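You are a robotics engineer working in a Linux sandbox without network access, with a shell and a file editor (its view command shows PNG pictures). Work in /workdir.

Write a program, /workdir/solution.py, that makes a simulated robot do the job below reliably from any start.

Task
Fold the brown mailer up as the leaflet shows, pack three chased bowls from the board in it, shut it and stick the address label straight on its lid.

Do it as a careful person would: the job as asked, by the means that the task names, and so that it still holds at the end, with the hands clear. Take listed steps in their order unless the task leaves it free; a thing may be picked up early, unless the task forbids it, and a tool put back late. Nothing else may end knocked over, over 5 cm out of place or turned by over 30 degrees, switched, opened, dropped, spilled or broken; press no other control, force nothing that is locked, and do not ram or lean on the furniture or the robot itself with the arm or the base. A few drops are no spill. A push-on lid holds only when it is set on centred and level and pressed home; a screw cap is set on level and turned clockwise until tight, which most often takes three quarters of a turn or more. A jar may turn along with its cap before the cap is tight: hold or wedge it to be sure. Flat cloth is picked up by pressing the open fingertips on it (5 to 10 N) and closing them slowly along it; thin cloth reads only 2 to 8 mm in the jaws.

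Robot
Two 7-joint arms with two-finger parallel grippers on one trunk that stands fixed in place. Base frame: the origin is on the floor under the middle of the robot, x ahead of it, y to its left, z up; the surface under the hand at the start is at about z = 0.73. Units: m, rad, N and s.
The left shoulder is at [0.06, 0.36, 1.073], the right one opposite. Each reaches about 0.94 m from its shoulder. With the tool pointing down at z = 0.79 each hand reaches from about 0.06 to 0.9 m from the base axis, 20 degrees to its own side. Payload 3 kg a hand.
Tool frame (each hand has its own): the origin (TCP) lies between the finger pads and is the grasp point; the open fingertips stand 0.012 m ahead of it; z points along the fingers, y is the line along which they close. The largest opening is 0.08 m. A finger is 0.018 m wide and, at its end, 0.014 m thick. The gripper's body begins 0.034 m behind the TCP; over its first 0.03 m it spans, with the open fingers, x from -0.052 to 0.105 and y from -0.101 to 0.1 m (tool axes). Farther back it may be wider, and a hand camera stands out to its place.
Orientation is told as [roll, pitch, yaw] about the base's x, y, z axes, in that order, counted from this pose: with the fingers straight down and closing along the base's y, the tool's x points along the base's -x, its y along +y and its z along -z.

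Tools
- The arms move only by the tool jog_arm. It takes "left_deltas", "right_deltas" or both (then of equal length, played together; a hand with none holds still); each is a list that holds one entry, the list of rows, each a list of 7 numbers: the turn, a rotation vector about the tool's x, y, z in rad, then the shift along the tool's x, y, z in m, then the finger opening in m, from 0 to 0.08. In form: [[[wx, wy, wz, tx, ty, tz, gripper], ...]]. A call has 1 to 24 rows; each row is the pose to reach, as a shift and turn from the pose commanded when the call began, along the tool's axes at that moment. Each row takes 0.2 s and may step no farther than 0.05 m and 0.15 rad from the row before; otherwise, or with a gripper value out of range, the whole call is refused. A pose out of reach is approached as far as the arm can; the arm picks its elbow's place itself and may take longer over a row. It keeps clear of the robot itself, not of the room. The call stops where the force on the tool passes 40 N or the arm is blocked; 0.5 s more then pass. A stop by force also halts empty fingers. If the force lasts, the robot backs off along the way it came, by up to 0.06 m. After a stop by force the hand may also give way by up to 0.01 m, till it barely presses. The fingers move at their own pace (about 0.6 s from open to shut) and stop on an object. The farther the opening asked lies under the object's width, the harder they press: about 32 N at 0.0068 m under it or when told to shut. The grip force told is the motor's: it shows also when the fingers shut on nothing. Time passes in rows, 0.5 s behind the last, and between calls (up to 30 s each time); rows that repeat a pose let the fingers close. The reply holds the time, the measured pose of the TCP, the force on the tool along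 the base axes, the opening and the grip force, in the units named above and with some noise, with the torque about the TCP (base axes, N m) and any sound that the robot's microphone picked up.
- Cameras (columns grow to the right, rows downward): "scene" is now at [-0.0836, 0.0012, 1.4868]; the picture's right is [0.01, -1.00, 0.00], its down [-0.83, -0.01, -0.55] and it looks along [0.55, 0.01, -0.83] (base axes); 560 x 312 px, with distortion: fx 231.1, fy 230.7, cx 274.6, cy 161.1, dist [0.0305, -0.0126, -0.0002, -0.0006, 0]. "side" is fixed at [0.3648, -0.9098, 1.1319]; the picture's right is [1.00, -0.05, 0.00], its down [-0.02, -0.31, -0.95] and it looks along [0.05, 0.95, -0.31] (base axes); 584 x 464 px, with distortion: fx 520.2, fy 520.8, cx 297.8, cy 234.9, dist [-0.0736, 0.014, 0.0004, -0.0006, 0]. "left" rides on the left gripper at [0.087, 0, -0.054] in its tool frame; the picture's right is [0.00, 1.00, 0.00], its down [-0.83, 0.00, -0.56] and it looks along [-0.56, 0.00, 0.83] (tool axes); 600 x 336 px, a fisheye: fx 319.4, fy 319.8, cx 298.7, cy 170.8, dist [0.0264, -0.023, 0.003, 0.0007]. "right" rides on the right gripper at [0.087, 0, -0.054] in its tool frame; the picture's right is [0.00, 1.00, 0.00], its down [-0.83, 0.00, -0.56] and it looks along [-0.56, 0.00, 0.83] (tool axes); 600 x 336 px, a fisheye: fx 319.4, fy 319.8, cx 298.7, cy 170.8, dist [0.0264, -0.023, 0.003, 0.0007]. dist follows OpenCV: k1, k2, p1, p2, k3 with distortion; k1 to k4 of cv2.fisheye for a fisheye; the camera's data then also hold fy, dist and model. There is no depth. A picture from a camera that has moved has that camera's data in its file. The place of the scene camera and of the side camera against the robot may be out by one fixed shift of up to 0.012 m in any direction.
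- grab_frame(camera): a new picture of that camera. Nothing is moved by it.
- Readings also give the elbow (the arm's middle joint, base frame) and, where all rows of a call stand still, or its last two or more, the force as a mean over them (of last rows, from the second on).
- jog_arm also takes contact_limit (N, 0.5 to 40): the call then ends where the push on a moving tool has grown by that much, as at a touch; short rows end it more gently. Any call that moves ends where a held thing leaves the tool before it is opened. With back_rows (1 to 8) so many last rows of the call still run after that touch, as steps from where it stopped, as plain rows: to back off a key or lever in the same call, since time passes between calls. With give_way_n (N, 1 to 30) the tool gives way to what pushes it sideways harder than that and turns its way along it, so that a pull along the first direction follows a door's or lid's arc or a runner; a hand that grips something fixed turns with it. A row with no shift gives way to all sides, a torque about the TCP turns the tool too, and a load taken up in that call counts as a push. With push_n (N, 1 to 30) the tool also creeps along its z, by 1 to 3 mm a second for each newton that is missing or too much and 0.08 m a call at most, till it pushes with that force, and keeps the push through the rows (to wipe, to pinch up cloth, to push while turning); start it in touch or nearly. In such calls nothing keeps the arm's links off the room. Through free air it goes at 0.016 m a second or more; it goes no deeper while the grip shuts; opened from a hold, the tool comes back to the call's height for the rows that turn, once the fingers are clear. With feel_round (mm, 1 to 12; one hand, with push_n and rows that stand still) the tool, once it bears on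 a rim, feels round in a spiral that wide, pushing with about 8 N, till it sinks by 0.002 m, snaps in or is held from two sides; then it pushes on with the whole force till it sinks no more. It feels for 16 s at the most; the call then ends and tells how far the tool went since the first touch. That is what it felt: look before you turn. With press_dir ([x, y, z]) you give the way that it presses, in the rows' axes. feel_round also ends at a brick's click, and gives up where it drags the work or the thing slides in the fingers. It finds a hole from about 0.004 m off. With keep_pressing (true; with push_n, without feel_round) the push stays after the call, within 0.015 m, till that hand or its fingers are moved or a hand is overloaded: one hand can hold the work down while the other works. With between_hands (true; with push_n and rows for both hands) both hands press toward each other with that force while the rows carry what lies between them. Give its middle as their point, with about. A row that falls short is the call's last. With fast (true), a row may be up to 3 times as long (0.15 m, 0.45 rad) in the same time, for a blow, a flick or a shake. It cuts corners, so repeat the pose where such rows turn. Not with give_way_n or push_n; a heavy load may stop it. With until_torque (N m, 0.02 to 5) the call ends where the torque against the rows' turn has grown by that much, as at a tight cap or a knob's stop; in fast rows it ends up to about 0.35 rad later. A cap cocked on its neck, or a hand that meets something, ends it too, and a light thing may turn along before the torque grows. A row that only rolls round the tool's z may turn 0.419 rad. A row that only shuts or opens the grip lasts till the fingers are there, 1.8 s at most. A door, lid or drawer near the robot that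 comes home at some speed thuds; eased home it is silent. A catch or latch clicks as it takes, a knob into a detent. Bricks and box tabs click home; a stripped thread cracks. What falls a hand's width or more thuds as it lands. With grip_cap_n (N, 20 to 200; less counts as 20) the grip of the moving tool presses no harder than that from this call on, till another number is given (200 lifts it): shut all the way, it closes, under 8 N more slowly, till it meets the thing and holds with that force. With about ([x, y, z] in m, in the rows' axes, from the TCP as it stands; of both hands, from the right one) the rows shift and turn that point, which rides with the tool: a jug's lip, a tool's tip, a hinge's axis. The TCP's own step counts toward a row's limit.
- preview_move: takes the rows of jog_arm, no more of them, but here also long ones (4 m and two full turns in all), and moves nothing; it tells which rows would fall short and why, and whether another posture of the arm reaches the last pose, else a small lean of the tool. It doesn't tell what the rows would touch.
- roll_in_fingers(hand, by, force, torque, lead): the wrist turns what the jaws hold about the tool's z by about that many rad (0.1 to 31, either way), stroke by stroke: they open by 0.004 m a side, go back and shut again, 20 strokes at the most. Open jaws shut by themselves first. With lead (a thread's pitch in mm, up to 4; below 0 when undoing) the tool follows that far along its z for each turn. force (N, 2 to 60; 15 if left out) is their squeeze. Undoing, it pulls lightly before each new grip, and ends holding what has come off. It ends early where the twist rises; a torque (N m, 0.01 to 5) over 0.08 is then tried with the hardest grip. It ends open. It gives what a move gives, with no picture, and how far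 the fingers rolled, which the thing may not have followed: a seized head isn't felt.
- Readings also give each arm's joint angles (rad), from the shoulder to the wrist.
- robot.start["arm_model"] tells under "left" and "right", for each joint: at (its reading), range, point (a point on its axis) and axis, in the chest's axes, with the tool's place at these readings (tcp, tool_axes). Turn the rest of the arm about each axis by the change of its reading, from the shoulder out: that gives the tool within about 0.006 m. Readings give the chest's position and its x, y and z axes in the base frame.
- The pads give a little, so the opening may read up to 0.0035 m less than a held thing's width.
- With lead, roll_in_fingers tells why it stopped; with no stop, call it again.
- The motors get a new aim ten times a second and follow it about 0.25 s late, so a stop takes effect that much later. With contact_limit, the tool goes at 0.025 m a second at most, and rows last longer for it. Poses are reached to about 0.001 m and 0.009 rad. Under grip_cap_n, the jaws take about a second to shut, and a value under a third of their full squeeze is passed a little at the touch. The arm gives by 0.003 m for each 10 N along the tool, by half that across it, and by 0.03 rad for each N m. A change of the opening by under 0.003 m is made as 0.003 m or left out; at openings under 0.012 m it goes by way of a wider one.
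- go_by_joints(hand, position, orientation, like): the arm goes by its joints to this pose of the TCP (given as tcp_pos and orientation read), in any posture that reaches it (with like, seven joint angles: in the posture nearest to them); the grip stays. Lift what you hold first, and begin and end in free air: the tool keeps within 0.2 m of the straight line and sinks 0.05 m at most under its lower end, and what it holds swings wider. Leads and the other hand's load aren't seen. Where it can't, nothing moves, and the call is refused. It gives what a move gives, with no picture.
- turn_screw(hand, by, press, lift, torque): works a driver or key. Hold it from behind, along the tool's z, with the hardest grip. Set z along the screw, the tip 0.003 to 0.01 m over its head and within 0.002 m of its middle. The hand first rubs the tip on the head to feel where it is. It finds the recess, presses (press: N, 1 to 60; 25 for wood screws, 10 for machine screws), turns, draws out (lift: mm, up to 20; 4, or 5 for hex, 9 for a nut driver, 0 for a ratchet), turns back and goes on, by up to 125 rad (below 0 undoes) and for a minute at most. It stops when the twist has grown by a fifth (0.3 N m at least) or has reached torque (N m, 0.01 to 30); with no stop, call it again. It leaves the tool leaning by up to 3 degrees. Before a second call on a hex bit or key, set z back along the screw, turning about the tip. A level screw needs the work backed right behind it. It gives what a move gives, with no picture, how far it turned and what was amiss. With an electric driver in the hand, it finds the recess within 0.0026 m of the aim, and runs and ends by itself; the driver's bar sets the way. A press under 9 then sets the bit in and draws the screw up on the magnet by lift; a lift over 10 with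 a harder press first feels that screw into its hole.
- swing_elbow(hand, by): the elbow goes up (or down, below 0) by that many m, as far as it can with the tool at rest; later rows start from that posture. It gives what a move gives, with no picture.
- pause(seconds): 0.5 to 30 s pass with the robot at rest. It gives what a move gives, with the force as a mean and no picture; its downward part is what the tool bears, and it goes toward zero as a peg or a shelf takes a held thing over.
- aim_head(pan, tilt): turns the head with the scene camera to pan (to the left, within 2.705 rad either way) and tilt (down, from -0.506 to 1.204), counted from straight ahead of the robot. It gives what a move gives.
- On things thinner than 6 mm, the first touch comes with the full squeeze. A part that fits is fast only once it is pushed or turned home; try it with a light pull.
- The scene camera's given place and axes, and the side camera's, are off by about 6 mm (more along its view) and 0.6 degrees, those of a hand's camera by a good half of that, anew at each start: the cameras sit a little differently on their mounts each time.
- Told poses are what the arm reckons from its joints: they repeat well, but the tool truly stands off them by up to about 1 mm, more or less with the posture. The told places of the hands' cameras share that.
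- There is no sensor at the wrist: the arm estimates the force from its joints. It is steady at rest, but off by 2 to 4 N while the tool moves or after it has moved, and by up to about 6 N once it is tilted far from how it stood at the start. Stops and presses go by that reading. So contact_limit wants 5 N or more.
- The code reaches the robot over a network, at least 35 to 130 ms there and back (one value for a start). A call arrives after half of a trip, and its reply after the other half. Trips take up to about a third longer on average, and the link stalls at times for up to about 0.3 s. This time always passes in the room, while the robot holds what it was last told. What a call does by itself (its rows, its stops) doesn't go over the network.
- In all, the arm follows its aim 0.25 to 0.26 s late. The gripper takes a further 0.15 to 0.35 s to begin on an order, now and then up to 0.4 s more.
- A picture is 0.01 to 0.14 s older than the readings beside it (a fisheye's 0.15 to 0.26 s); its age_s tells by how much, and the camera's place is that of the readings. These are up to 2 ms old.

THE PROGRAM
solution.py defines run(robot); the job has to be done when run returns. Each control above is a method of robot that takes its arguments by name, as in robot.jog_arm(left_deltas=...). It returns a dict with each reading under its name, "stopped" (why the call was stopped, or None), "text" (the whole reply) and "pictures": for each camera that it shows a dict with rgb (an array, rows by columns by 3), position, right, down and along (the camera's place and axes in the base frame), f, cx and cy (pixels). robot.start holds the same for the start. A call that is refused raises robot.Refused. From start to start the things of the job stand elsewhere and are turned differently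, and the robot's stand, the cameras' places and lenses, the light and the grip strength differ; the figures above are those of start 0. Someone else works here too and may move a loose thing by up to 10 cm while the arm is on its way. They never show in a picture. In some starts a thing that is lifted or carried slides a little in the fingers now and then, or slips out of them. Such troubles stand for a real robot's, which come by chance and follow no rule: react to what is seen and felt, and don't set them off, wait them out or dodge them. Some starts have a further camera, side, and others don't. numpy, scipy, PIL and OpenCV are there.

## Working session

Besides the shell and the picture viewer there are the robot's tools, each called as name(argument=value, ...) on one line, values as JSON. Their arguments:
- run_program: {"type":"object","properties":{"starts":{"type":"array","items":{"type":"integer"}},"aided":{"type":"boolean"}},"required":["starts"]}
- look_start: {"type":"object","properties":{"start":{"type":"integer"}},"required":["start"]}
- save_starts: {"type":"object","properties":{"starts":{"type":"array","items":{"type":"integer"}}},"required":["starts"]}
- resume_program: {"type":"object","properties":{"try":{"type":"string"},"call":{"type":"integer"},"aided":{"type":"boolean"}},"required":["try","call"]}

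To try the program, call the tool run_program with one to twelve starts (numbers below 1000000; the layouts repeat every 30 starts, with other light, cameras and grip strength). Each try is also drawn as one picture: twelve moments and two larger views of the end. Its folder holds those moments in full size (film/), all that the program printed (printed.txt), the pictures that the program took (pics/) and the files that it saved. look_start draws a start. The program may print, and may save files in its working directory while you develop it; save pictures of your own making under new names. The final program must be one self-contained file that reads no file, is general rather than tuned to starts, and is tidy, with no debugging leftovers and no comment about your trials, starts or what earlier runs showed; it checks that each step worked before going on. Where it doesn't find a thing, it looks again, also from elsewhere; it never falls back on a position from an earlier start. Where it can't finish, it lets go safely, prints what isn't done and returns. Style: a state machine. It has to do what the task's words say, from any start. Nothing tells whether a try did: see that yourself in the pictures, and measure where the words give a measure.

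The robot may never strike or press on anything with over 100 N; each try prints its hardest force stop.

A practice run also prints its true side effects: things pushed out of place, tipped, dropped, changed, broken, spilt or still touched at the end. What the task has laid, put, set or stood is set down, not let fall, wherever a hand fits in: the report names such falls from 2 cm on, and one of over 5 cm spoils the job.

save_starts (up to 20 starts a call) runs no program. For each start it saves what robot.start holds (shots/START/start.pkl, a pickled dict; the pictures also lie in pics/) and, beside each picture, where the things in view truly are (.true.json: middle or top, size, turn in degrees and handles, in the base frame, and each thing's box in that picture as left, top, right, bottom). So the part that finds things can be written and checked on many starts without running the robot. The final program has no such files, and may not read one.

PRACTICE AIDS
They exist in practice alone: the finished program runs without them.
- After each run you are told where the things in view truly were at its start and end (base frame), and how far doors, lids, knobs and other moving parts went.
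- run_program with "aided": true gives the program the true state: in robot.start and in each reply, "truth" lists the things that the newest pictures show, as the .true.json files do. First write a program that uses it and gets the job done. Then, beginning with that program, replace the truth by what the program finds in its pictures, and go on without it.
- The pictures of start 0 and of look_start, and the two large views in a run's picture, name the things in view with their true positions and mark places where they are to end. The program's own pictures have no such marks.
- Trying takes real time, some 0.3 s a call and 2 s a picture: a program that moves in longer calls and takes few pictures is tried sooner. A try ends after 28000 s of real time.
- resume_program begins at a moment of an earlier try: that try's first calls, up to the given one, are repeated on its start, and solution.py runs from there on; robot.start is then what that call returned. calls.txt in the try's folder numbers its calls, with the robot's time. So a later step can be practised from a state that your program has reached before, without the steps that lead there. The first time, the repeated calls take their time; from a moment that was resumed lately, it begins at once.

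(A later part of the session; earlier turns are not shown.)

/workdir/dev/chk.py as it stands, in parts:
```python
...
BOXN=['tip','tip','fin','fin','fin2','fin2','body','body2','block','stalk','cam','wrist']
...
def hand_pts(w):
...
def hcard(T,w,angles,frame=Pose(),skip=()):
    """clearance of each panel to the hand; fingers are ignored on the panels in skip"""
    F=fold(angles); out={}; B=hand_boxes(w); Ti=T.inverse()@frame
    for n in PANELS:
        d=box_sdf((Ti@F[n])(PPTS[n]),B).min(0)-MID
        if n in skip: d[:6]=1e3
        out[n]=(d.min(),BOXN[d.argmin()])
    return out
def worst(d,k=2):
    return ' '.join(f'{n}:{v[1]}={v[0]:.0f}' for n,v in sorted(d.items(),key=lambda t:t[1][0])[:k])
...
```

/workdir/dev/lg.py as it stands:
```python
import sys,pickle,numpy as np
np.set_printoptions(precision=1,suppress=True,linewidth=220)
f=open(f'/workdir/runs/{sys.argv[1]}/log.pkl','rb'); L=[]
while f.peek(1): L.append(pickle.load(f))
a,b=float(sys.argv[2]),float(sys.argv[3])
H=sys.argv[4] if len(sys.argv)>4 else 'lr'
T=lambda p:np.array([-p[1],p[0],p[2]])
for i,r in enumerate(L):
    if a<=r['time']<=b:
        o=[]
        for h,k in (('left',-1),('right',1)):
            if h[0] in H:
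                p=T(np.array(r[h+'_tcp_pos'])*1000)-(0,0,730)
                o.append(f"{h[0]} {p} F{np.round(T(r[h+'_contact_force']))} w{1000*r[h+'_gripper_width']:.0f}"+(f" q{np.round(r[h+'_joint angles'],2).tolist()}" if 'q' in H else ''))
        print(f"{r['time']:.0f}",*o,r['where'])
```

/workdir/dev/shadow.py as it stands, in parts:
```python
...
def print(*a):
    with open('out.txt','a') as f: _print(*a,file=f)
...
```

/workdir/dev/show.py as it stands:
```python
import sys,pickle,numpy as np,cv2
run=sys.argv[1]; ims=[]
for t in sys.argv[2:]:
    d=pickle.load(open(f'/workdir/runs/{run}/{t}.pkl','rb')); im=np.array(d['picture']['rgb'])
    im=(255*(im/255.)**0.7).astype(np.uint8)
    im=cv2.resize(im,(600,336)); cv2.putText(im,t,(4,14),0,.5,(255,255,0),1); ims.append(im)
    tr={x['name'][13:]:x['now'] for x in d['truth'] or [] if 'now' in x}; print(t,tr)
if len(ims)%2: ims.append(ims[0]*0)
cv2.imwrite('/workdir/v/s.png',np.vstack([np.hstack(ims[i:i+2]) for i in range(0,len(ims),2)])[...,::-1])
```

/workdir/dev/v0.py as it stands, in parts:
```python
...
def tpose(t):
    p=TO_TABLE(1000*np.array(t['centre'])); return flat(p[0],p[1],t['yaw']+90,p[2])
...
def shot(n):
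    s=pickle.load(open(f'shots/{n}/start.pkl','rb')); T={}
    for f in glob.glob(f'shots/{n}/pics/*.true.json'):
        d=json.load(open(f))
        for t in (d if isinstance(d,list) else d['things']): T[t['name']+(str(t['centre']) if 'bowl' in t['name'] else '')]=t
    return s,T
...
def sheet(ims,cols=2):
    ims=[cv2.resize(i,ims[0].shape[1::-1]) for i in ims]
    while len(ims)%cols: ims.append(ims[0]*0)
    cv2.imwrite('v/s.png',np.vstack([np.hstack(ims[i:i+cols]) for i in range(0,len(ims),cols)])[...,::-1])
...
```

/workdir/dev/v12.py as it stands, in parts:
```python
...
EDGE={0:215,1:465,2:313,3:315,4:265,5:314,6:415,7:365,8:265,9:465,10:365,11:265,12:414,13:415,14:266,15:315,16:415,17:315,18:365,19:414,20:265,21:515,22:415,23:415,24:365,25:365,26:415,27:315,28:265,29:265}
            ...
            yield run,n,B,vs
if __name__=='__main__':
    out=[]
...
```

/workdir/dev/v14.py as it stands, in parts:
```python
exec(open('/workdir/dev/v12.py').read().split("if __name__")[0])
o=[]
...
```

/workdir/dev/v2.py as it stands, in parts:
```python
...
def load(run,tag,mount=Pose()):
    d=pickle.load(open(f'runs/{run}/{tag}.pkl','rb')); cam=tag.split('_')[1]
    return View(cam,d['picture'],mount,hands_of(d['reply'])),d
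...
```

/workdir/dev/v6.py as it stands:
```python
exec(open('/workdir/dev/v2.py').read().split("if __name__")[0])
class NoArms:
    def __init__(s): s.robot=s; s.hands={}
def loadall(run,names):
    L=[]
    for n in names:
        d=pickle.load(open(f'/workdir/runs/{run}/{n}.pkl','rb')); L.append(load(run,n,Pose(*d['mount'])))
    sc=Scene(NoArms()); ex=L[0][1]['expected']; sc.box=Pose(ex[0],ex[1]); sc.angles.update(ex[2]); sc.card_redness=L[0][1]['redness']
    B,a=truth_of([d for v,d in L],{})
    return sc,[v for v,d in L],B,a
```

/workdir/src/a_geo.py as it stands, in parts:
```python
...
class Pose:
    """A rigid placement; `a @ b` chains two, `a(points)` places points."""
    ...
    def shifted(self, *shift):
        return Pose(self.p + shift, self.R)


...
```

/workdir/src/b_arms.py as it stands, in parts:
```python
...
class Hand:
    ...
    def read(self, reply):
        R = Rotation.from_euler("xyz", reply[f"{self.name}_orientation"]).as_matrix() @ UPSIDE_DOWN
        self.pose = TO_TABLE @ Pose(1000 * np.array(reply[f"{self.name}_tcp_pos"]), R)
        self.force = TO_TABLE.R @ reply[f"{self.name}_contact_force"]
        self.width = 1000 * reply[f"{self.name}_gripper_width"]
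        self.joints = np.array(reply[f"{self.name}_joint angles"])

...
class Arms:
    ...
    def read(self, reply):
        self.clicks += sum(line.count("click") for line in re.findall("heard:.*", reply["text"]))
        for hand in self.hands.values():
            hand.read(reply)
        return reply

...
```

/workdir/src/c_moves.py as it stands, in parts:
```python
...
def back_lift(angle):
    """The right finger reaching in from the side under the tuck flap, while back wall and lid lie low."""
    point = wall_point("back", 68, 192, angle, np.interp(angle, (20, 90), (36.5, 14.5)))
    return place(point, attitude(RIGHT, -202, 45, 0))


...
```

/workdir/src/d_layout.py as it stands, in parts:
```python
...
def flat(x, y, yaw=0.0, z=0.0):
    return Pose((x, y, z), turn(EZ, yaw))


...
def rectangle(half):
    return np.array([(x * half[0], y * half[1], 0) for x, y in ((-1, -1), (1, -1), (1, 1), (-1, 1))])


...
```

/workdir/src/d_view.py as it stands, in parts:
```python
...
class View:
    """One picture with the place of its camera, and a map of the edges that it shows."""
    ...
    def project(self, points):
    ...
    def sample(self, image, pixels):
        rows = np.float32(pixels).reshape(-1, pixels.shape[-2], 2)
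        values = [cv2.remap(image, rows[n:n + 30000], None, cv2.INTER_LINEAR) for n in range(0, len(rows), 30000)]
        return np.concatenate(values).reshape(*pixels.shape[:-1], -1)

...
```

```bash
cd /workdir && cat src/a_geo.py src/b_arms.py src/d_layout.py
```

```text
"""Folds a roll-end mailer, packs three bowls in it, shuts it and labels it.

Lengths are in mm and angles in degrees, except where the robot's own calls are made.
The mailer's frame has its origin on the table under the middle of the base, X toward
the right side wall, Y toward the lid and Z up.
"""
import copy
import re
from collections import namedtuple

import cv2
import numpy as np
from scipy import ndimage, optimize
from scipy.spatial.transform import Rotation

LEFT, RIGHT = -1, 1
HAND = {LEFT: "left", RIGHT: "right"}
EX, EY, EZ = np.eye(3)


def vec(*values):
    return np.array(values, float)


def sin(angle):
    return np.sin(np.radians(angle))


def cos(angle):
    return np.cos(np.radians(angle))


def turn(axis, angle):
    return Rotation.from_rotvec(np.radians(angle) * np.asarray(axis, float)).as_matrix()


def wrap(angle):
    return (angle + 180) % 360 - 180


def steps(first, last, size):
    """Evenly spaced values after `first` up to `last`, at most `size` apart."""
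    return np.linspace(first, last, int(np.ceil(abs(last - first) / size - 1e-9)) + 1)[1:]


class Pose:
    """A rigid placement; `a @ b` chains two, `a(points)` places points."""

    def __init__(self, p=(0, 0, 0), R=np.eye(3)):
        self.p, self.R = np.array(p, float), R

    def __matmul__(self, other):
        return Pose(self(other.p), self.R @ other.R)

    def __call__(self, points):
        return np.asarray(points, float) @ self.R.T + self.p

    def inverse(self):
        return Pose(-self.R.T @ self.p, self.R.T)

    def shifted(self, *shift):
        return Pose(self.p + shift, self.R)


def yaw_of(pose):
    return np.degrees(np.arctan2(pose.R[1, 0], pose.R[0, 0]))


def hinge(point, axis, angle):
    R = turn(axis, angle)
    return Pose(point - R @ np.asarray(point, float), R)


# ---------------------------------------------------------------- the hand

TIP = 11.7                      # how far the fingertips stand ahead of the TCP
DOWN = np.diag([1.0, -1.0, -1.0])


def attitude(side, heading, lean=0.0, toward=0.0):
    """Axes of a hand that points down with its camera toward `heading` and whose wrist
    then leans toward `toward`. Headings count from outward (0) to backward (90)."""
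    if side == LEFT:
        heading, toward = 180 - heading, 180 - toward
    return turn((-sin(toward), cos(toward), 0), lean) @ turn(EZ, heading) @ DOWN


def place(point, R, on_tool=(0, 0, TIP)):
    """The tool pose with axes R that brings the tool's point `on_tool` to `point`."""
    return Pose(np.asarray(point, float) - R @ np.asarray(on_tool, float), R)


def hand_boxes(opening):
    """The gripper as boxes (low corner, high corner) in its tool frame, fingertips first."""
    half = opening / 2
    boxes = []
    for reach, top, end in ((14, -9, TIP), (19, -19, -9), (26, -34, -19)):
        boxes += [((-9, half, top), (9, half + reach, end)), ((-9, -half - reach, top), (9, -half, end))]
    boxes += [((-20, -102, -70), (20, 102, -34)), ((-26, -102, -108), (26, 102, -70)),
              ((-52, -16, -80), (-20, 16, -36)), ((20, -7, -85), (80, 7, -58)),
              ((70, -20, -85), (108, 20, -41)), ((-42, -42, -270), (42, 42, -108))]
    return np.array(boxes, float)


# ---------------------------------------------------------------- the blank

CARD = 3.0
MID = CARD / 2                  # the creases lie in the middle of the card
HALF_DEPTH, HALF_WIDTH = 59.0, 103.2
FRONT_HEIGHT, WALL_HEIGHT = 52.5, 53.2
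WALL_TOP, INNER_HEIGHT = 6.7, 51.4
LID_DEPTH, TUCK_DEPTH = 114.4, 47.4
EAR_X, WING_X, WING_DEPTH = 100.0, 92.0, 44.0
LID_Y = HALF_DEPTH + WALL_HEIGHT
TUCK_Y = LID_Y + LID_DEPTH


def blank():
    """Panels of the flat blank: name -> (parent, point on its crease, crease axis, outline)."""
    def mirrored(half):
        return half + [(-x, y) for x, y in half[::-1]]

    def arc(x, y, radius, first, last, count):
        return [(x + radius * cos(a), y + radius * sin(a)) for a in np.linspace(first, last, count)]

    edge, end = -HALF_DEPTH - FRONT_HEIGHT, TUCK_Y + TUCK_DEPTH
    panels = {
        "base": (None, (0, 0), EX, mirrored([(HALF_WIDTH, -HALF_DEPTH), (HALF_WIDTH, HALF_DEPTH)])),
        "front": ("base", (0, -HALF_DEPTH), -EX,
                  mirrored(arc(0, edge, 10, 80, 0, 5) + [(EAR_X, edge), (EAR_X, -HALF_DEPTH)])),
        "back": ("base", (0, HALF_DEPTH), EX, mirrored([(EAR_X, HALF_DEPTH), (EAR_X, LID_Y)])),
        "lid": ("back", (0, LID_Y), EX, mirrored([(WING_X, LID_Y), (WING_X, TUCK_Y)])),
        "tuck": ("lid", (0, TUCK_Y), EX, mirrored([(88, TUCK_Y)] + arc(68, end - 20, 20, 0, 90, 6))),
    }
    top_x = HALF_WIDTH + WALL_HEIGHT
    inner_x = top_x + WALL_TOP
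    end_x = inner_x + INNER_HEIGHT
    ear = [(EAR_X, 62), (155, 62), (155, 95), (132, 109), (EAR_X, 110)]
    wing = [(WING_X, 114), (107, 120), (120, 131), (130, 146), (136, 164), (136, 204), (WING_X, 220)]
    inner = [(inner_x, -56.5), (end_x, -53.5), (end_x, -42), (end_x + 3, -42), (end_x + 3, -20), (end_x, -20)]
    inner += [(x, -y) for x, y in inner[::-1]]
    for side, name in HAND.items():
        def add(part, parent, x, outline):
            panels[f"{name} {part}"] = (parent, (side * x, 0), -side * EY, [(side * u, v) for u, v in outline])

        add("front ear", "front", EAR_X, [(x, -y) for x, y in ear])
        add("back ear", "back", EAR_X, ear)
        add("wing", "lid", WING_X, wing)
        add("outer", "base", HALF_WIDTH, [(HALF_WIDTH, -60.5), (top_x, -60.5), (top_x, 60.5), (HALF_WIDTH, 60.5)])
        add("top", f"{name} outer", top_x, [(top_x, -58), (inner_x, -58), (inner_x, 58), (top_x, 58)])
        add("inner", f"{name} top", inner_x, inner)
    return {name: (parent, vec(*point, MID), axis, np.array([(x, y, MID) for x, y in outline]))
            for name, (parent, point, axis, outline) in panels.items()}


PANELS = blank()


def fold(angles):
    """For each panel, the pose that takes it from the flat blank to these crease angles."""
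    poses = {}
    for name, (parent, point, axis, _) in PANELS.items():
        poses[name] = poses[parent] @ hinge(point, axis, angles.get(name, 0.0)) if parent else Pose()
    return poses


def part(side, name):
    return f"{HAND[side]} {name}"


# ---------------------------------------------------------------- the arms

TABLE = Pose((0, 0, 730), turn(EZ, -90))    # the working frame, as the robot's base sees it
TO_TABLE = TABLE.inverse()
UPSIDE_DOWN = np.diag([-1.0, 1.0, -1.0])    # the tool's axes where its orientation reads zero
UPPER_ARM = 2
SHOULDER, WRIST = vec(360, 60, 343), vec(0, 0, -207)
REACH = 770.0                   # how far from its shoulder a hand stands upright on the table
ROOMY = 350.0                   # a wrist this far from its shoulder leaves the elbow room
STRAY = 30.0                    # mm by which a move by the joints may leave the straight line
ROW_SHIFT, ROW_TURN, ROWS = 48.0, 8.4, 24
GENTLE = 3.0                    # mm a row for coming into touch
OVERLOAD, SLIPPED = "passed its limit", "the held thing left"
MID_HEADING = -52.0             # the middle of the wrist's range


class Failed(Exception):
    """A step did not work out."""


def lean_and_heading(side, R):
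    """Splits a hand's axes into a lean (rotation vector) and a heading within the wrist's range."""
    axis = np.cross(EZ, -R[:, 2])
    size = np.linalg.norm(axis)
    lean = axis * np.arctan2(size, -R[2, 2]) / max(size, 1e-9)
    camera = Rotation.from_rotvec(-lean).apply(R[:, 0])
    heading = np.degrees(np.arctan2(camera[1], side * camera[0]))
    return lean, MID_HEADING + wrap(heading - MID_HEADING)


def between(side, a, b, shares):
    """Poses on the way from a to b that keep the wrist within its range."""
    (lean_a, heading_a), (lean_b, heading_b) = lean_and_heading(side, a.R), lean_and_heading(side, b.R)
    return [Pose(a.p + s * (b.p - a.p),
                 Rotation.from_rotvec(lean_a + s * (lean_b - lean_a)).as_matrix()
                 @ attitude(side, heading_a + s * (heading_b - heading_a))) for s in shares]


def clear_of_shoulder(side, point):
    """The point, moved ahead if need be so that the elbow does not fold up to its stop."""
    x, y, z = point
    return vec(x, max(y, SHOULDER[1] + np.sqrt(max(340 ** 2 - (side * x - SHOULDER[0]) ** 2, 240 ** 2))), z)


def upright_or_leaning(side, point):
    """The pose of a hand over the point; near the shoulder its wrist leans ahead, to spare the elbow its stop."""
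    short = clear_of_shoulder(side, point)[1] - point[1] - 15
    return place(point, attitude(side, -90, np.clip(short / 3.8, 0, 25), 90), (0, 0, 0))


def turn_size(a, b):
    return np.degrees(Rotation.from_matrix(a.R.T @ b.R).magnitude())


class Hand:
    """What one hand was last told (aim, opening) and what it last reported."""

    def __init__(self, side, start):
        self.side, self.name = side, HAND[side]
        self.model = {key: np.array(value) for key, value in start["arm_model"][self.name].items()
                      if key in ("at", "range", "point", "axis", "tcp", "tool_axes")}
        self.chest = TO_TABLE @ Pose(1000 * np.array(start["chest position"]))
        self.limits = self.model["range"].T + [[0.12], [-0.12]]
        self.read(start)
        self.aim, self.opening, self.grips = self.pose, min(self.width, 80.0), False

    def read(self, reply):
        R = Rotation.from_euler("xyz", reply[f"{self.name}_orientation"]).as_matrix() @ UPSIDE_DOWN
        self.pose = TO_TABLE @ Pose(1000 * np.array(reply[f"{self.name}_tcp_pos"]), R)
        self.force = TO_TABLE.R @ reply[f"{self.name}_contact_force"]
        self.width = 1000 * reply[f"{self.name}_gripper_width"]
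        self.joints = np.array(reply[f"{self.name}_joint angles"])

    def linkage(self, joints):
        """The joints' places and the tool's pose at these joint angles."""
        pose, points = self.chest, []
        for point, axis, angle in zip(1000 * self.model["point"], self.model["axis"], joints - self.model["at"]):
            points.append(pose(point))
            pose = pose @ hinge(point, axis / np.linalg.norm(axis), np.degrees(angle))
        return np.array(points), pose @ Pose(1000 * self.model["tcp"], self.model["tool_axes"].T)

    def swivel(self, joints):
        """How far the elbow is swung outward about the line from shoulder to wrist."""
        shoulder, elbow, wrist = self.linkage(joints)[0][1::2]
        level = np.cross(wrist - shoulder, EZ)
        up = np.cross(level, wrist - shoulder) / np.linalg.norm(wrist - shoulder)
        return np.degrees(np.arctan2(self.side * level @ (elbow - shoulder), up @ (elbow - shoulder)))

    def solve(self, pose, joints, misposture):
        """Joint angles near `joints` that put the tool at `pose` and keep `misposture` small."""
        def misfit(joints):
            tool = self.linkage(joints)[1]
            twist = Rotation.from_matrix(tool.R @ pose.R.T).as_rotvec()
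            return np.hstack([tool.p - pose.p, 300 * twist, misposture(joints)])

        return optimize.least_squares(misfit, np.clip(joints, *self.limits), bounds=self.limits, ftol=1e-4).x

    def posture(self, pose, elbow=0, wrist=None):
        """Joint angles for a pose, with the elbow swung out by `elbow`. The wrist's joints are near the angles
        given, or else where they come to as the tool leans over from upright."""
        def in_upright_plane(joints):
            return 2 * joints[UPPER_ARM]

        lean, heading = lean_and_heading(self.side, pose.R)
        upright = place(pose(WRIST), attitude(self.side, heading), WRIST)
        bearing = np.arctan2(SHOULDER[0] - self.side * upright.p[0], upright.p[1] - SHOULDER[1])
        if wrist:
            return self.solve(pose, [bearing, 0.3, 0, 2.4, *wrist], in_upright_plane)
        joints = self.solve(upright, [bearing, 0.2, 0, 2.2, 0, 0.9, bearing - np.radians(heading + 90)], in_upright_plane)
        shares = steps(0, 1, 12 / max(abs(elbow), np.degrees(np.linalg.norm(lean)), 1))
        for share, tilted in zip(shares, between(self.side, upright, pose, shares)):
            def swung_out(joints):
                return 0.05 * (self.swivel(joints) - share * elbow)

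            joints = self.solve(place(pose(WRIST), tilted.R, WRIST), joints, swung_out if elbow else in_upright_plane)
        return joints

    def route(self, first, last, splits=3):
        """Postures up to `last` that keep the tool near the straight line from where `first` has it."""
        joints = (first + last) / 2
        middle = between(self.side, self.linkage(first)[1], self.linkage(last)[1], [0.5])[0]
        stray = self.linkage(joints)[1]
        if not splits or np.linalg.norm(stray.p - middle.p) + turn_size(stray, middle) < STRAY:
            return [last]
        joints = self.solve(middle, joints, lambda other: 3 * (other - joints))
        return self.route(first, joints, splits - 1) + self.route(joints, last, splits - 1)

    def row(self, pose, opening):
        step = self.aim.inverse() @ pose
        return [*map(float, Rotation.from_matrix(step.R).as_rotvec()), *map(float, step.p / 1000), opening / 1000]


class Arms:
    """Moves the hands along lists of poses; a number in such a list sets the finger opening."""

    def __init__(self, robot):
        self.robot = robot
        self.hands = {side: Hand(side, robot.start) for side in HAND}
        self.clicks = 0
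        self.trail = []     # the aims passed since the last move through free air

    def __getitem__(self, side):
        return self.hands[side]

    def read(self, reply):
        self.clicks += sum(line.count("click") for line in re.findall("heard:.*", reply["text"]))
        for hand in self.hands.values():
            hand.read(reply)
        return reply

    def rows(self, paths, pace):
        """Cuts the paths into rows; the hands pass their n-th poses together."""
        legs = {}
        for side, path in paths.items():
            pose, opening, legs[side] = self[side].aim, self[side].opening, []
            for item in path:
                if isinstance(item, Pose):
                    legs[side].append((pose, item, opening))
                    pose = item
                else:
                    opening = float(item)
            if not path or not isinstance(path[-1], Pose):
                legs[side].append((pose, pose, opening))
        rows = {side: [] for side in paths}
        for n in range(max(map(len, legs.values()))):
            now = {side: leg[n] if n < len(leg) else (leg[-1][1], *leg[-1][1:]) for side, leg in legs.items()}
            count = 1
            for side, (a, b, _) in now.items():
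                way = between(side, a, b, np.linspace(0, 1, 9))
                turned = 8 * max(map(turn_size, way, way[1:]))
                count = max(count, np.linalg.norm(b.p - a.p) / pace, turned / ROW_TURN)
            for side, (a, b, opening) in now.items():
                rows[side] += [(pose, opening) for pose in between(side, a, b, steps(0, 1, 1 / count))]
        return rows

    def jog(self, rows):
        """One call of the robot; tells how many rows it played, and why if not all."""
        deltas = {f"{HAND[side]}_deltas": [[self[side].row(*row) for row in rows[side]]] for side in rows}
        reply = self.read(self.robot.jog_arm(**deltas))
        short = re.search("out of reach.*", reply["text"])
        trouble = reply["stopped"] or (short and short[0])
        row = trouble and re.search(r"row (\d+)", trouble)
        played = ROWS if not trouble else int(row[1]) - 1 if row else 0
        self.trail.append({side: [self[side].aim] + [pose for pose, _ in rows[side][:played]] for side in rows})
        for side in rows:
            self[side].aim, self[side].opening = rows[side][-1]
            self[side].grips &= not self[side].opening
        for side in HAND if reply["stopped"] else rows if trouble else ():
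            self[side].aim = self[side].pose
        return played, trouble

    def work(self, paths, pace=10.0, bears=(OVERLOAD, SLIPPED)):
        """Plays the paths at `pace` mm a row at most. The hands may be in touch with something.
        A few stops of the kinds that it `bears`, a jolt or card that yields to open fingers, are taken up again."""
        rows, setbacks = self.rows(paths, pace), 0
        resting = {side: [self[side].aim] for side in HAND if side not in paths}
        while any(rows.values()):
            played, trouble = self.jog({side: rows[side][:ROWS] for side in rows})
            rows = {side: rows[side][max(played - bool(trouble), 0):] for side in rows}
            for hand in self.hands.values():
                if hand.grips and (hand.width < 1 or f"({hand.name} hand): {SLIPPED}" in str(trouble)):
                    hand.grips, self.trail = False, []
                    raise Failed("what was held has slipped out of the fingers")
            if trouble:
                setbacks += 1
                if setbacks > 3 or not any(kind in trouble for kind in bears):
                    raise Failed(trouble)
                if resting:
                    self.jog(self.first_rows(resting))
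                again = self.first_rows({side: [rows[side][0][1], rows[side][0][0]] for side in rows}, whole=True)
                rows = {side: again[side] + rows[side][1:] for side in rows}

    def first_rows(self, paths, whole=False):
        return {side: rows if whole else rows[:ROWS] for side, rows in self.rows(paths, GENTLE).items()}

    def go(self, paths, pace=ROW_SHIFT):
        """A move that ends in free air, where the readings tell what the aims truly are."""
        self.trail = []
        self.work(paths, pace, bears=(SLIPPED,))
        self.trail = []
        for side in paths:
            self[side].aim = self[side].pose

    def retrace(self):
        """Takes the hands back the way they came, so that bent card unbends."""
        trail, self.trail = self.trail, []
        for paths in trail[::-1]:
            self.work({side: path[::-1] for side, path in paths.items()}, 20)

    def ease(self, *sides):
        """Takes the pressure off hands that press on something, without letting them slide."""
        self.work({side: [self[side].pose, self[side].pose.shifted(0, 0, 4)] for side in sides}, GENTLE)

    def travel(self, side, pose, elbow=0, wrist=None):
        """A move through free air that leaves the arm in a known posture."""
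        posture, self.trail = self[side].posture(pose, elbow, wrist), []
        if np.abs(posture - self[side].joints).max() < 0.03 or not self.swing(side, posture):
            self.go({side: [pose]}, 30)
            if np.abs(posture - self[side].joints).max() > 0.3:
                self.swing(side, posture)

    def swing(self, side, posture):
        """Takes the arm to a posture by its joints; tells whether the robot found a way there."""
        hand = self[side]
        for joints in hand.route(hand.joints, posture):
            goal = TABLE @ hand.linkage(joints)[1]
            orientation = Rotation.from_matrix(goal.R @ UPSIDE_DOWN).as_euler("xyz")
            try:
                reply = self.read(self.robot.go_by_joints(hand=hand.name, position=(goal.p / 1000).tolist(),
                                                          orientation=orientation.tolist(), like=joints.tolist()))
            except self.robot.Refused:
                return False
            hand.aim = hand.pose
            if reply["stopped"]:
                raise Failed(reply["stopped"])
        return True

    def grip(self, side, opening):
        self.work({side: [opening]})

    def seize(self, side, thing, thinnest, thickest):
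        """Shuts the fingers on a thing; from then on every move watches that they keep it."""
        self.grip(side, 0)
        self.trail = []
        if not thinnest < self[side].width < thickest:
            raise Failed(f"the {thing} is not in the fingers")
        self[side].grips = True

    def wait(self, seconds):
        self.read(self.robot.pause(seconds=seconds))


# ---------------------------------------------------------------- what stands where

BOARD, FEEDER = vec(70, 150), vec(60, 59)       # half sizes
LABEL, LABEL_HEIGHT = vec(30, 40), 75.0
FEEDER_BEHIND_LABEL = 43.0
BOWL_RADIUS, BOWL_HEIGHT, BOARD_HEIGHT = 27.0, 22.0, 10.0
ROBOT_FRONT = 185.0             # the robot's platform ends short of this
TABLE_ROOM = 440.0              # the table is clear this far from its front edge


def flat(x, y, yaw=0.0, z=0.0):
    return Pose((x, y, z), turn(EZ, yaw))


def along(outline, spacing):
    """Points along a closed outline, with the direction of the outline at each."""
    points, directions = [], []
    for a, b in zip(outline, np.roll(outline, -1, 0)):
        length = np.linalg.norm(b - a)
        if length > 0.5:
            count = max(round(length / spacing), 1)
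            points += [a + (b - a) * (n + 0.5) / count for n in range(count)]
            directions += [(b - a) / length] * count
    return np.array(points), np.array(directions)


def rectangle(half):
    return np.array([(x * half[0], y * half[1], 0) for x, y in ((-1, -1), (1, -1), (1, 1), (-1, 1))])


def distance_to(pose, half, points):
    """How far the points lie outside a rectangle, seen from above; below zero inside."""
    beyond = np.abs(pose.inverse()(points)[..., :2]) - half
    return np.linalg.norm(np.maximum(beyond, 0), axis=-1) + np.minimum(beyond.max(-1), 0)


class Layout:
    """What is known of the mailer and of the things around it, in the working frame."""

    def __init__(self):
        self.box, self.angles = flat(0, 520), {name: 0.0 for name in PANELS}
        self.board = self.label = self.feeder = self.edge = None
        self.loose, self.packed = [], []    # the bowls' rims: outside the mailer, and inside it in its frame

    def is_inside(self, bowl):
        return distance_to(self.box, (HALF_WIDTH, HALF_DEPTH), bowl) < -10

    def obstacles(self):
        bowls = [(flat(*bowl[:2]), vec(BOWL_RADIUS, BOWL_RADIUS)) for bowl in self.loose]
        return [(self.board, BOARD), (self.feeder, FEEDER), (self.label, LABEL), *bowls]

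    def free_span(self, near, far):
        """From where to where the table is clear, from left to right, between these depths."""
        points = np.vstack([pose(along(rectangle(half), 10)[0]) for pose, half in self.obstacles()])
        x = points[:, 0] + np.sign(points[:, 0]) * 0.8 * np.abs(points[:, 1] - np.clip(points[:, 1], near, far))
        return x[x < 0].max(), x[x > 0].min()

    def free_way(self, goal):
        """Places of the flat blank on its way to `goal` that keep it off the other things."""
        rim = np.vstack([along(panel[3], 20)[0] for panel in PANELS.values()])
        pivot, first = vec(0, 40, 0), yaw_of(self.box)
        farthest = max(self.box(rim)[:, 1].max(), self.edge + TABLE_ROOM)

        def way(bulge):
            shares = np.linspace(0, 1, 13)[1:]
            return [Pose(self.box(pivot) + s * (goal(pivot) - self.box(pivot)) + 4 * s * (1 - s) * bulge,
                         turn(EZ, first + s * wrap(yaw_of(goal) - first))) @ Pose(-pivot) for s in shares]

        def cost(bulge):
            points = np.array([pose(rim) for pose in way(bulge)])
            gaps = [distance_to(pose, half, points).min(1) for pose, half in self.obstacles()]
            gaps += [points[..., 1].min(1) - max(ROBOT_FRONT, self.edge - 70), farthest - points[..., 1].max(1)]
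            return np.sum(np.maximum(18 - np.array(gaps), 0) ** 2) + 0.1 * np.linalg.norm(bulge)

        return way(min((vec(x, y, 0) for x in range(-75, 76, 25) for y in range(-50, 76, 25)), key=cost))
```

```bash
cd /workdir && ls runs/104_start34/film | head -20; python3 dev/show.py 104_start34 p01_scene p16_right p18_right p19_left p20_right p21_left; python3 dev/lg.py 104_start34 236 250 r | cut -c1-200;  python3 dev/lg.py 104_start34 207 213 q | cut -c1-200
```

```text
00_0s.png
01_50s.png
02_87s.png
03_126s.png
04_182s.png
05_253s.png
06_357s.png
07_494s.png
08_683s.png
09_803s.png
10_940s.png
11_1058s.png
p01_scene {'left inner wall': 0.0, 'left front ear': -0.0, 'left wall top': 0.0, 'left outer wall': -0.0, 'left back ear': 0.0, 'right inner wall': 0.0, 'right wall top': 0.0, 'front wall': 0.0}
p16_right {'right front ear': -21.8, 'left front ear': -21.8, 'right wall top': 0.0, 'left wall top': 0.0, 'right inner wall': 0.0, 'right outer wall': 0.4, 'left inner wall': 0.0, 'left outer wall': 0.1, 'front wall': 88.7, 'right back ear': 0.4}
p18_right {'right front ear': -21.8, 'left front ear': -21.8, 'right wall top': 0.0, 'left wall top': 0.0, 'right inner wall': 0.0, 'right outer wall': 0.4, 'left inner wall': 0.0, 'left outer wall': 0.0, 'front wall': 88.7, 'right back ear': 0.4}
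p19_left {'right front ear': -21.8, 'left front ear': -21.8, 'right wall top': 0.0, 'left wall top': 0.0, 'right inner wall': 0.0, 'right outer wall': 0.4, 'left inner wall': 0.0, 'left outer wall': 0.0, 'front wall': 88.7, 'right back ear': 0.4}
p20_right {'left front ear': -21.8, 'right front ear': -21.8, 'left wall top': 0.0, 'left inner wall': 0.0, 'left outer wall': 0.0, 'right wall top': 0.0, 'right outer wall': 0.3, 'right inner wall': 0.0, 'front wall': 88.7, 'left back ear': 0.3}
p21_left {'left front ear': -21.8, 'right front ear': -21.8, 'left wall top': 0.0, 'left inner wall': 0.0, 'left outer wall': 0.0, 'right wall top': 0.0, 'right outer wall': 0.3, 'right inner wall': 0.0, 'front wall': 88.7, 'left back ear': 0.3}
237 r [206.4 712.7 147.3] F[-0.  2. -0.] w0 pin:3<lift_back:7
239 r [206.4 712.5 147.5] F[-1.  2.  1.] w0 pin:4<lift_back:7
240 r [206.3 712.4 147.5] F[-0.  2.  1.] w0 bear_down:1<pin:5
243 r [ 85.6 732.1  34. ] F[ 1. -1.  5.] w0 lift_back:8<succeeds:2
248 r [ 76.5 543.9 202.5] F[-2.  4. -1.] w0 lift_back:9<succeeds:2
249 r [ 76.7 523.5 202.8] F[-1.  4.  1.] w0 lift_back:9<succeeds:2
210 lift_back:8<succeeds:2
```

View /workdir/v/s.png

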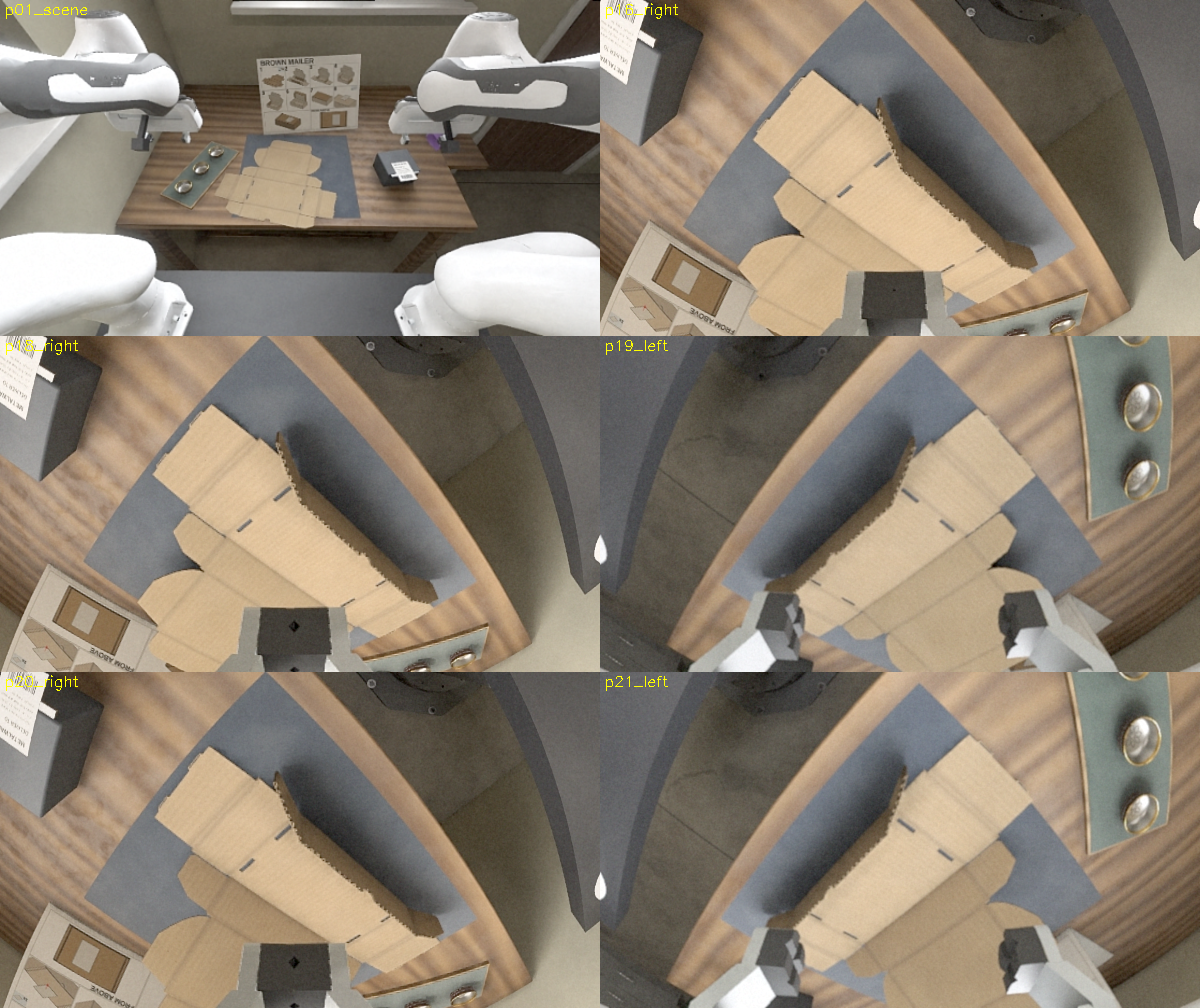

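```bash
cd /workdir && cat > dev/v15.py <<'EOF'
exec(open('/workdir/dev/v0.py').read())
import collections
names=collections.Counter()
for n in range(30):
    s,T=shot(n)
    for k,t in T.items():
        if 'mailer' in k or 'bowl' in k or k in('board','address label'): continue
        names[k]+=1
    if n in (4,0,21): 
        for k,t in T.items():
            if not('mailer ' in k or 'bowl' in k): print(n,k,{a:b for a,b in t.items() if a in('centre','size','yaw','top','tilt')})
print(names)
EOF
python3 dev/v15.py; cat dev/chk.py | head -70
```

```text
0 brown mailer {'centre': [0.393, 0.005, 0.731], 'size': [0.206, 0.118, 0.003], 'yaw': -53.0, 'tilt': 0}
0 address label {'centre': [0.427, -0.37, 0.805], 'size': [0.06, 0.08, 0.0], 'yaw': -116.0, 'tilt': 0}
0 board {'centre': [0.444, 0.362, 0.735], 'size': [0.14, 0.3, 0.01], 'yaw': -75.0, 'tilt': 0}
0 leaflet {'centre': [0.825, 0.06, 0.863], 'size': [0.42, 0.193, 0.265], 'yaw': -78.0, 'tilt': 0}
4 brown mailer {'centre': [0.437, 0.07, 0.731], 'size': [0.206, 0.118, 0.003], 'yaw': -102.0, 'tilt': 0}
4 address label {'centre': [0.492, -0.383, 0.805], 'size': [0.06, 0.08, 0.0], 'yaw': -80.0, 'tilt': 0}
21 brown mailer {'centre': [0.616, 0.13, 0.731], 'size': [0.206, 0.118, 0.003], 'yaw': -79.0, 'tilt': 0}
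21 address label {'centre': [0.7, -0.219, 0.805], 'size': [0.06, 0.08, 0.0], 'yaw': -83.0, 'tilt': 0}
Counter({'label feeder': 13, 'leaflet': 3})

# ---- dev only: clearance checks
def _poly_pts(P,d=3.0):
    xy=P[:,:2]; lo=xy.min(0); hi=xy.max(0); out=[]
    for a,b in zip(xy,np.roll(xy,-1,0)):
        n=max(2,int(np.linalg.norm(b-a)/d)); out+=list(np.linspace(a,b,n,endpoint=False))
    for x in np.arange(lo[0]+3,hi[0],6):
        for y in np.arange(lo[1]+3,hi[1],6):
            if cv2.pointPolygonTest(xy.astype(np.float32),(float(x),float(y)),False)>0: out.append((x,y))
    out=np.array(out); return np.c_[out,np.full(len(out),MID)]
PPTS={n:_poly_pts(v[3]) for n,v in PANELS.items()}
BOXN=['tip','tip','fin','fin','fin2','fin2','body','body2','block','stalk','cam','wrist']
def box_sdf(P,B):
    c=(B[:,0]+B[:,1])/2; h=(B[:,1]-B[:,0])/2
    q=np.abs(P[:,None,:]-c)-h
    d=np.linalg.norm(np.maximum(q,0),axis=2)+np.minimum(q.max(2),0)
    q=np.stack([np.hypot(P[:,0],P[:,1])-44,q[:,-1,2]],1)
    d[:,-1]=np.linalg.norm(np.maximum(q,0),axis=1)+np.minimum(q.max(1),0)
    return d
_hp={}
def hand_pts(w):
    w=round(w)
    if w not in _hp:
        out=[];lab=[]
        for i,(lo,hi) in enumerate(hand_boxes(w)[:-1]):
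            g=np.stack(np.meshgrid(*[np.linspace(a,b,max(2,int((b-a)/9)+1)) for a,b in zip(lo,hi)],indexing='ij'),-1).reshape(-1,3)
            e=((np.abs(g-lo)<1e-6)|(np.abs(g-hi)<1e-6)).sum(1)>=2
            out+=list(g[e]); lab+=[i]*e.sum()
        for z in np.linspace(-108,-270,10):
            for a in range(0,360,24): out.append((44*cos(a),44*sin(a),z)); lab.append(11)
        _hp[w]=(np.array(out),np.array(lab))
    return _hp[w]
def hh(A,wa,B,wb):
    best=(1e9,'')
    for (A,wa,B,wb,sw) in ((A,wa,B,wb,0),(B,wb,A,wa,1)):
        P,l=hand_pts(wa); d=box_sdf((B.inverse()@A)(P),hand_boxes(wb)); i,j=np.unravel_index(d.argmin(),d.shape)
        n=(BOXN[l[i]],BOXN[j])
        if d[i,j]<best[0]: best=(d[i,j],'/'.join(n[::-1] if sw else n))
    return best
def hcard(T,w,angles,frame=Pose(),skip=()):
    """clearance of each panel to the hand; fingers are ignored on the panels in skip"""
    F=fold(angles); out={}; B=hand_boxes(w); Ti=T.inverse()@frame
    for n in PANELS:
        d=box_sdf((Ti@F[n])(PPTS[n]),B).min(0)-MID
        if n in skip: d[:6]=1e3
        out[n]=(d.min(),BOXN[d.argmin()])
    return out
def worst(d,k=2):
    return ' '.join(f'{n}:{v[1]}={v[0]:.0f}' for n,v in sorted(d.items(),key=lambda t:t[1][0])[:k])
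def henv(T,w):
    P,l=hand_pts(w); Q=T(P); m=l>=2
    lo=Q[m][:,2].min(); low=Q[Q[:,2]<85]; low2=Q[Q[:,2]<38]
    return lo,(low[:,0].min(),low[:,0].max()) if len(low) else (0,0),(low2[:,0].min(),low2[:,0].max()) if len(low2) else (0,0)
```

```bash
cd /workdir && cat > dev/v15.py <<'EOF'
exec(open('/workdir/dev/v0.py').read())
exec(open('dev/chk.py').read())
seen={}
for run in sorted(glob.glob('runs/08[26]_*')+glob.glob('runs/104_*')):
    n=int(run.split('start')[1])%30
    for f in sorted(glob.glob(run+'/p0*.pkl'))+sorted(glob.glob(run+'/p1*.pkl')):
        for t in pickle.load(open(f,'rb'))['truth'] or []:
            if t['name']=='leaflet': seen[n]=t
for n,t in sorted(seen.items()):
    P=tpose(t); c=P(rectangle(500*np.array(t['size'][:2])))
    print(n,t['centre'],t['yaw'],'front corners',np.round(c[:2,:2]).tolist())
box=flat(-1,479,0)
start=(box@back_lift(19)).shifted(13,0,-4)
P,l=hand_pts(0); Q=start(P)
print(start.p,'max Y',Q[Q[:,1].argmax()],BOXN[l[Q[:,1].argmax()]],'min Z (body)',Q[l>=2][Q[l>=2][:,2].argmin()])
for b in (10,13,16,19,22,25):
    print(b,[worst(hcard(start.shifted(s,0,s),0,{'back':b,'front':90},box),2) for s in (0,10,20,30)])
EOF
python3 dev/v15.py
```

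```text
[ 88.3 731.9  32.4] max Y [174.6 836.2  98.7] body2 min Z (body) [152.4 819.   16.3]
10 ['tuck:tip=-7 lid:fin=10', 'tuck:tip=-0 lid:tip=11', 'tuck:tip=14 lid:tip=19', 'tuck:tip=28 lid:tip=31']
13 ['tuck:tip=-3 lid:fin=9', 'tuck:tip=-4 lid:tip=14', 'tuck:tip=7 lid:tip=17', 'tuck:tip=21 lid:tip=27']
16 ['tuck:fin=-1 lid:fin2=8', 'tuck:tip=1 lid:fin=17', 'tuck:tip=2 lid:tip=19', 'tuck:tip=15 lid:tip=25']
19 ['tuck:fin2=2 right wing:body=3', 'tuck:fin=6 right wing:body=14', 'tuck:tip=9 lid:tip=23', 'tuck:tip=12 lid:tip=26']
22 ['right wing:body=-3 tuck:body=5', 'right wing:body=7 tuck:fin2=11', 'tuck:fin=16 right wing:body=19', 'tuck:tip=16 lid:tip=29']
25 ['right wing:body=-8 tuck:body=1', 'right wing:body=1 tuck:body=13', 'right wing:body=13 tuck:fin=20', 'tuck:tip=23 right wing:body=25']
```

```bash
cd /workdir && cat > dev/v15.py <<'EOF'
exec(open('/workdir/dev/v12.py').read().split("if __name__")[0])
EDGE.update({1:415,4:314,8:314,11:313})
for n in range(30):
    s,T=shot(n)
    if 'leaflet' in T:
        t=T['leaflet']; P=tpose(t); c=P(rectangle(500*np.array(t['size'][:2])))
        print(n,EDGE[n],t['centre'],t['yaw'],'front corners',np.round(c[:2,:2]).tolist())
# top-down maps from the scene camera
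ims=[]
for n in range(30):
    s,T=shot(n); v=View('scene',s['pictures']['scene'],Pose(),[])
    e=EDGE[n]
    g=np.stack(np.meshgrid(np.arange(-400,400,3.),np.arange(e+700,e+250,-3.),0),-1)[:,:,0]
    im=v.sample(np.float32(s['pictures']['scene']['rgb']),v.project(g)); im=(255*(im/255)**.7).astype(np.uint8).copy()
    for d in (440,500):
        r=int((700-d)/3); im[r,::3]=(255,0,0)
    cv2.putText(im,f'{n} e{e}',(2,12),0,.45,(0,0,255),1); ims.append(im)
sheet(ims,5)
EOF
python3 dev/v15.py
```

```text
0 215 [0.825, 0.06, 0.863] -78.0 front corners [[-245.0, 687.0], [165.0, 774.0]]
14 266 [0.864, 0.124, 0.863] -86.0 front corners [[-327.0, 753.0], [92.0, 782.0]]
28 265 [0.886, 0.04, 0.863] -87.0 front corners [[-245.0, 779.0], [175.0, 801.0]]
```

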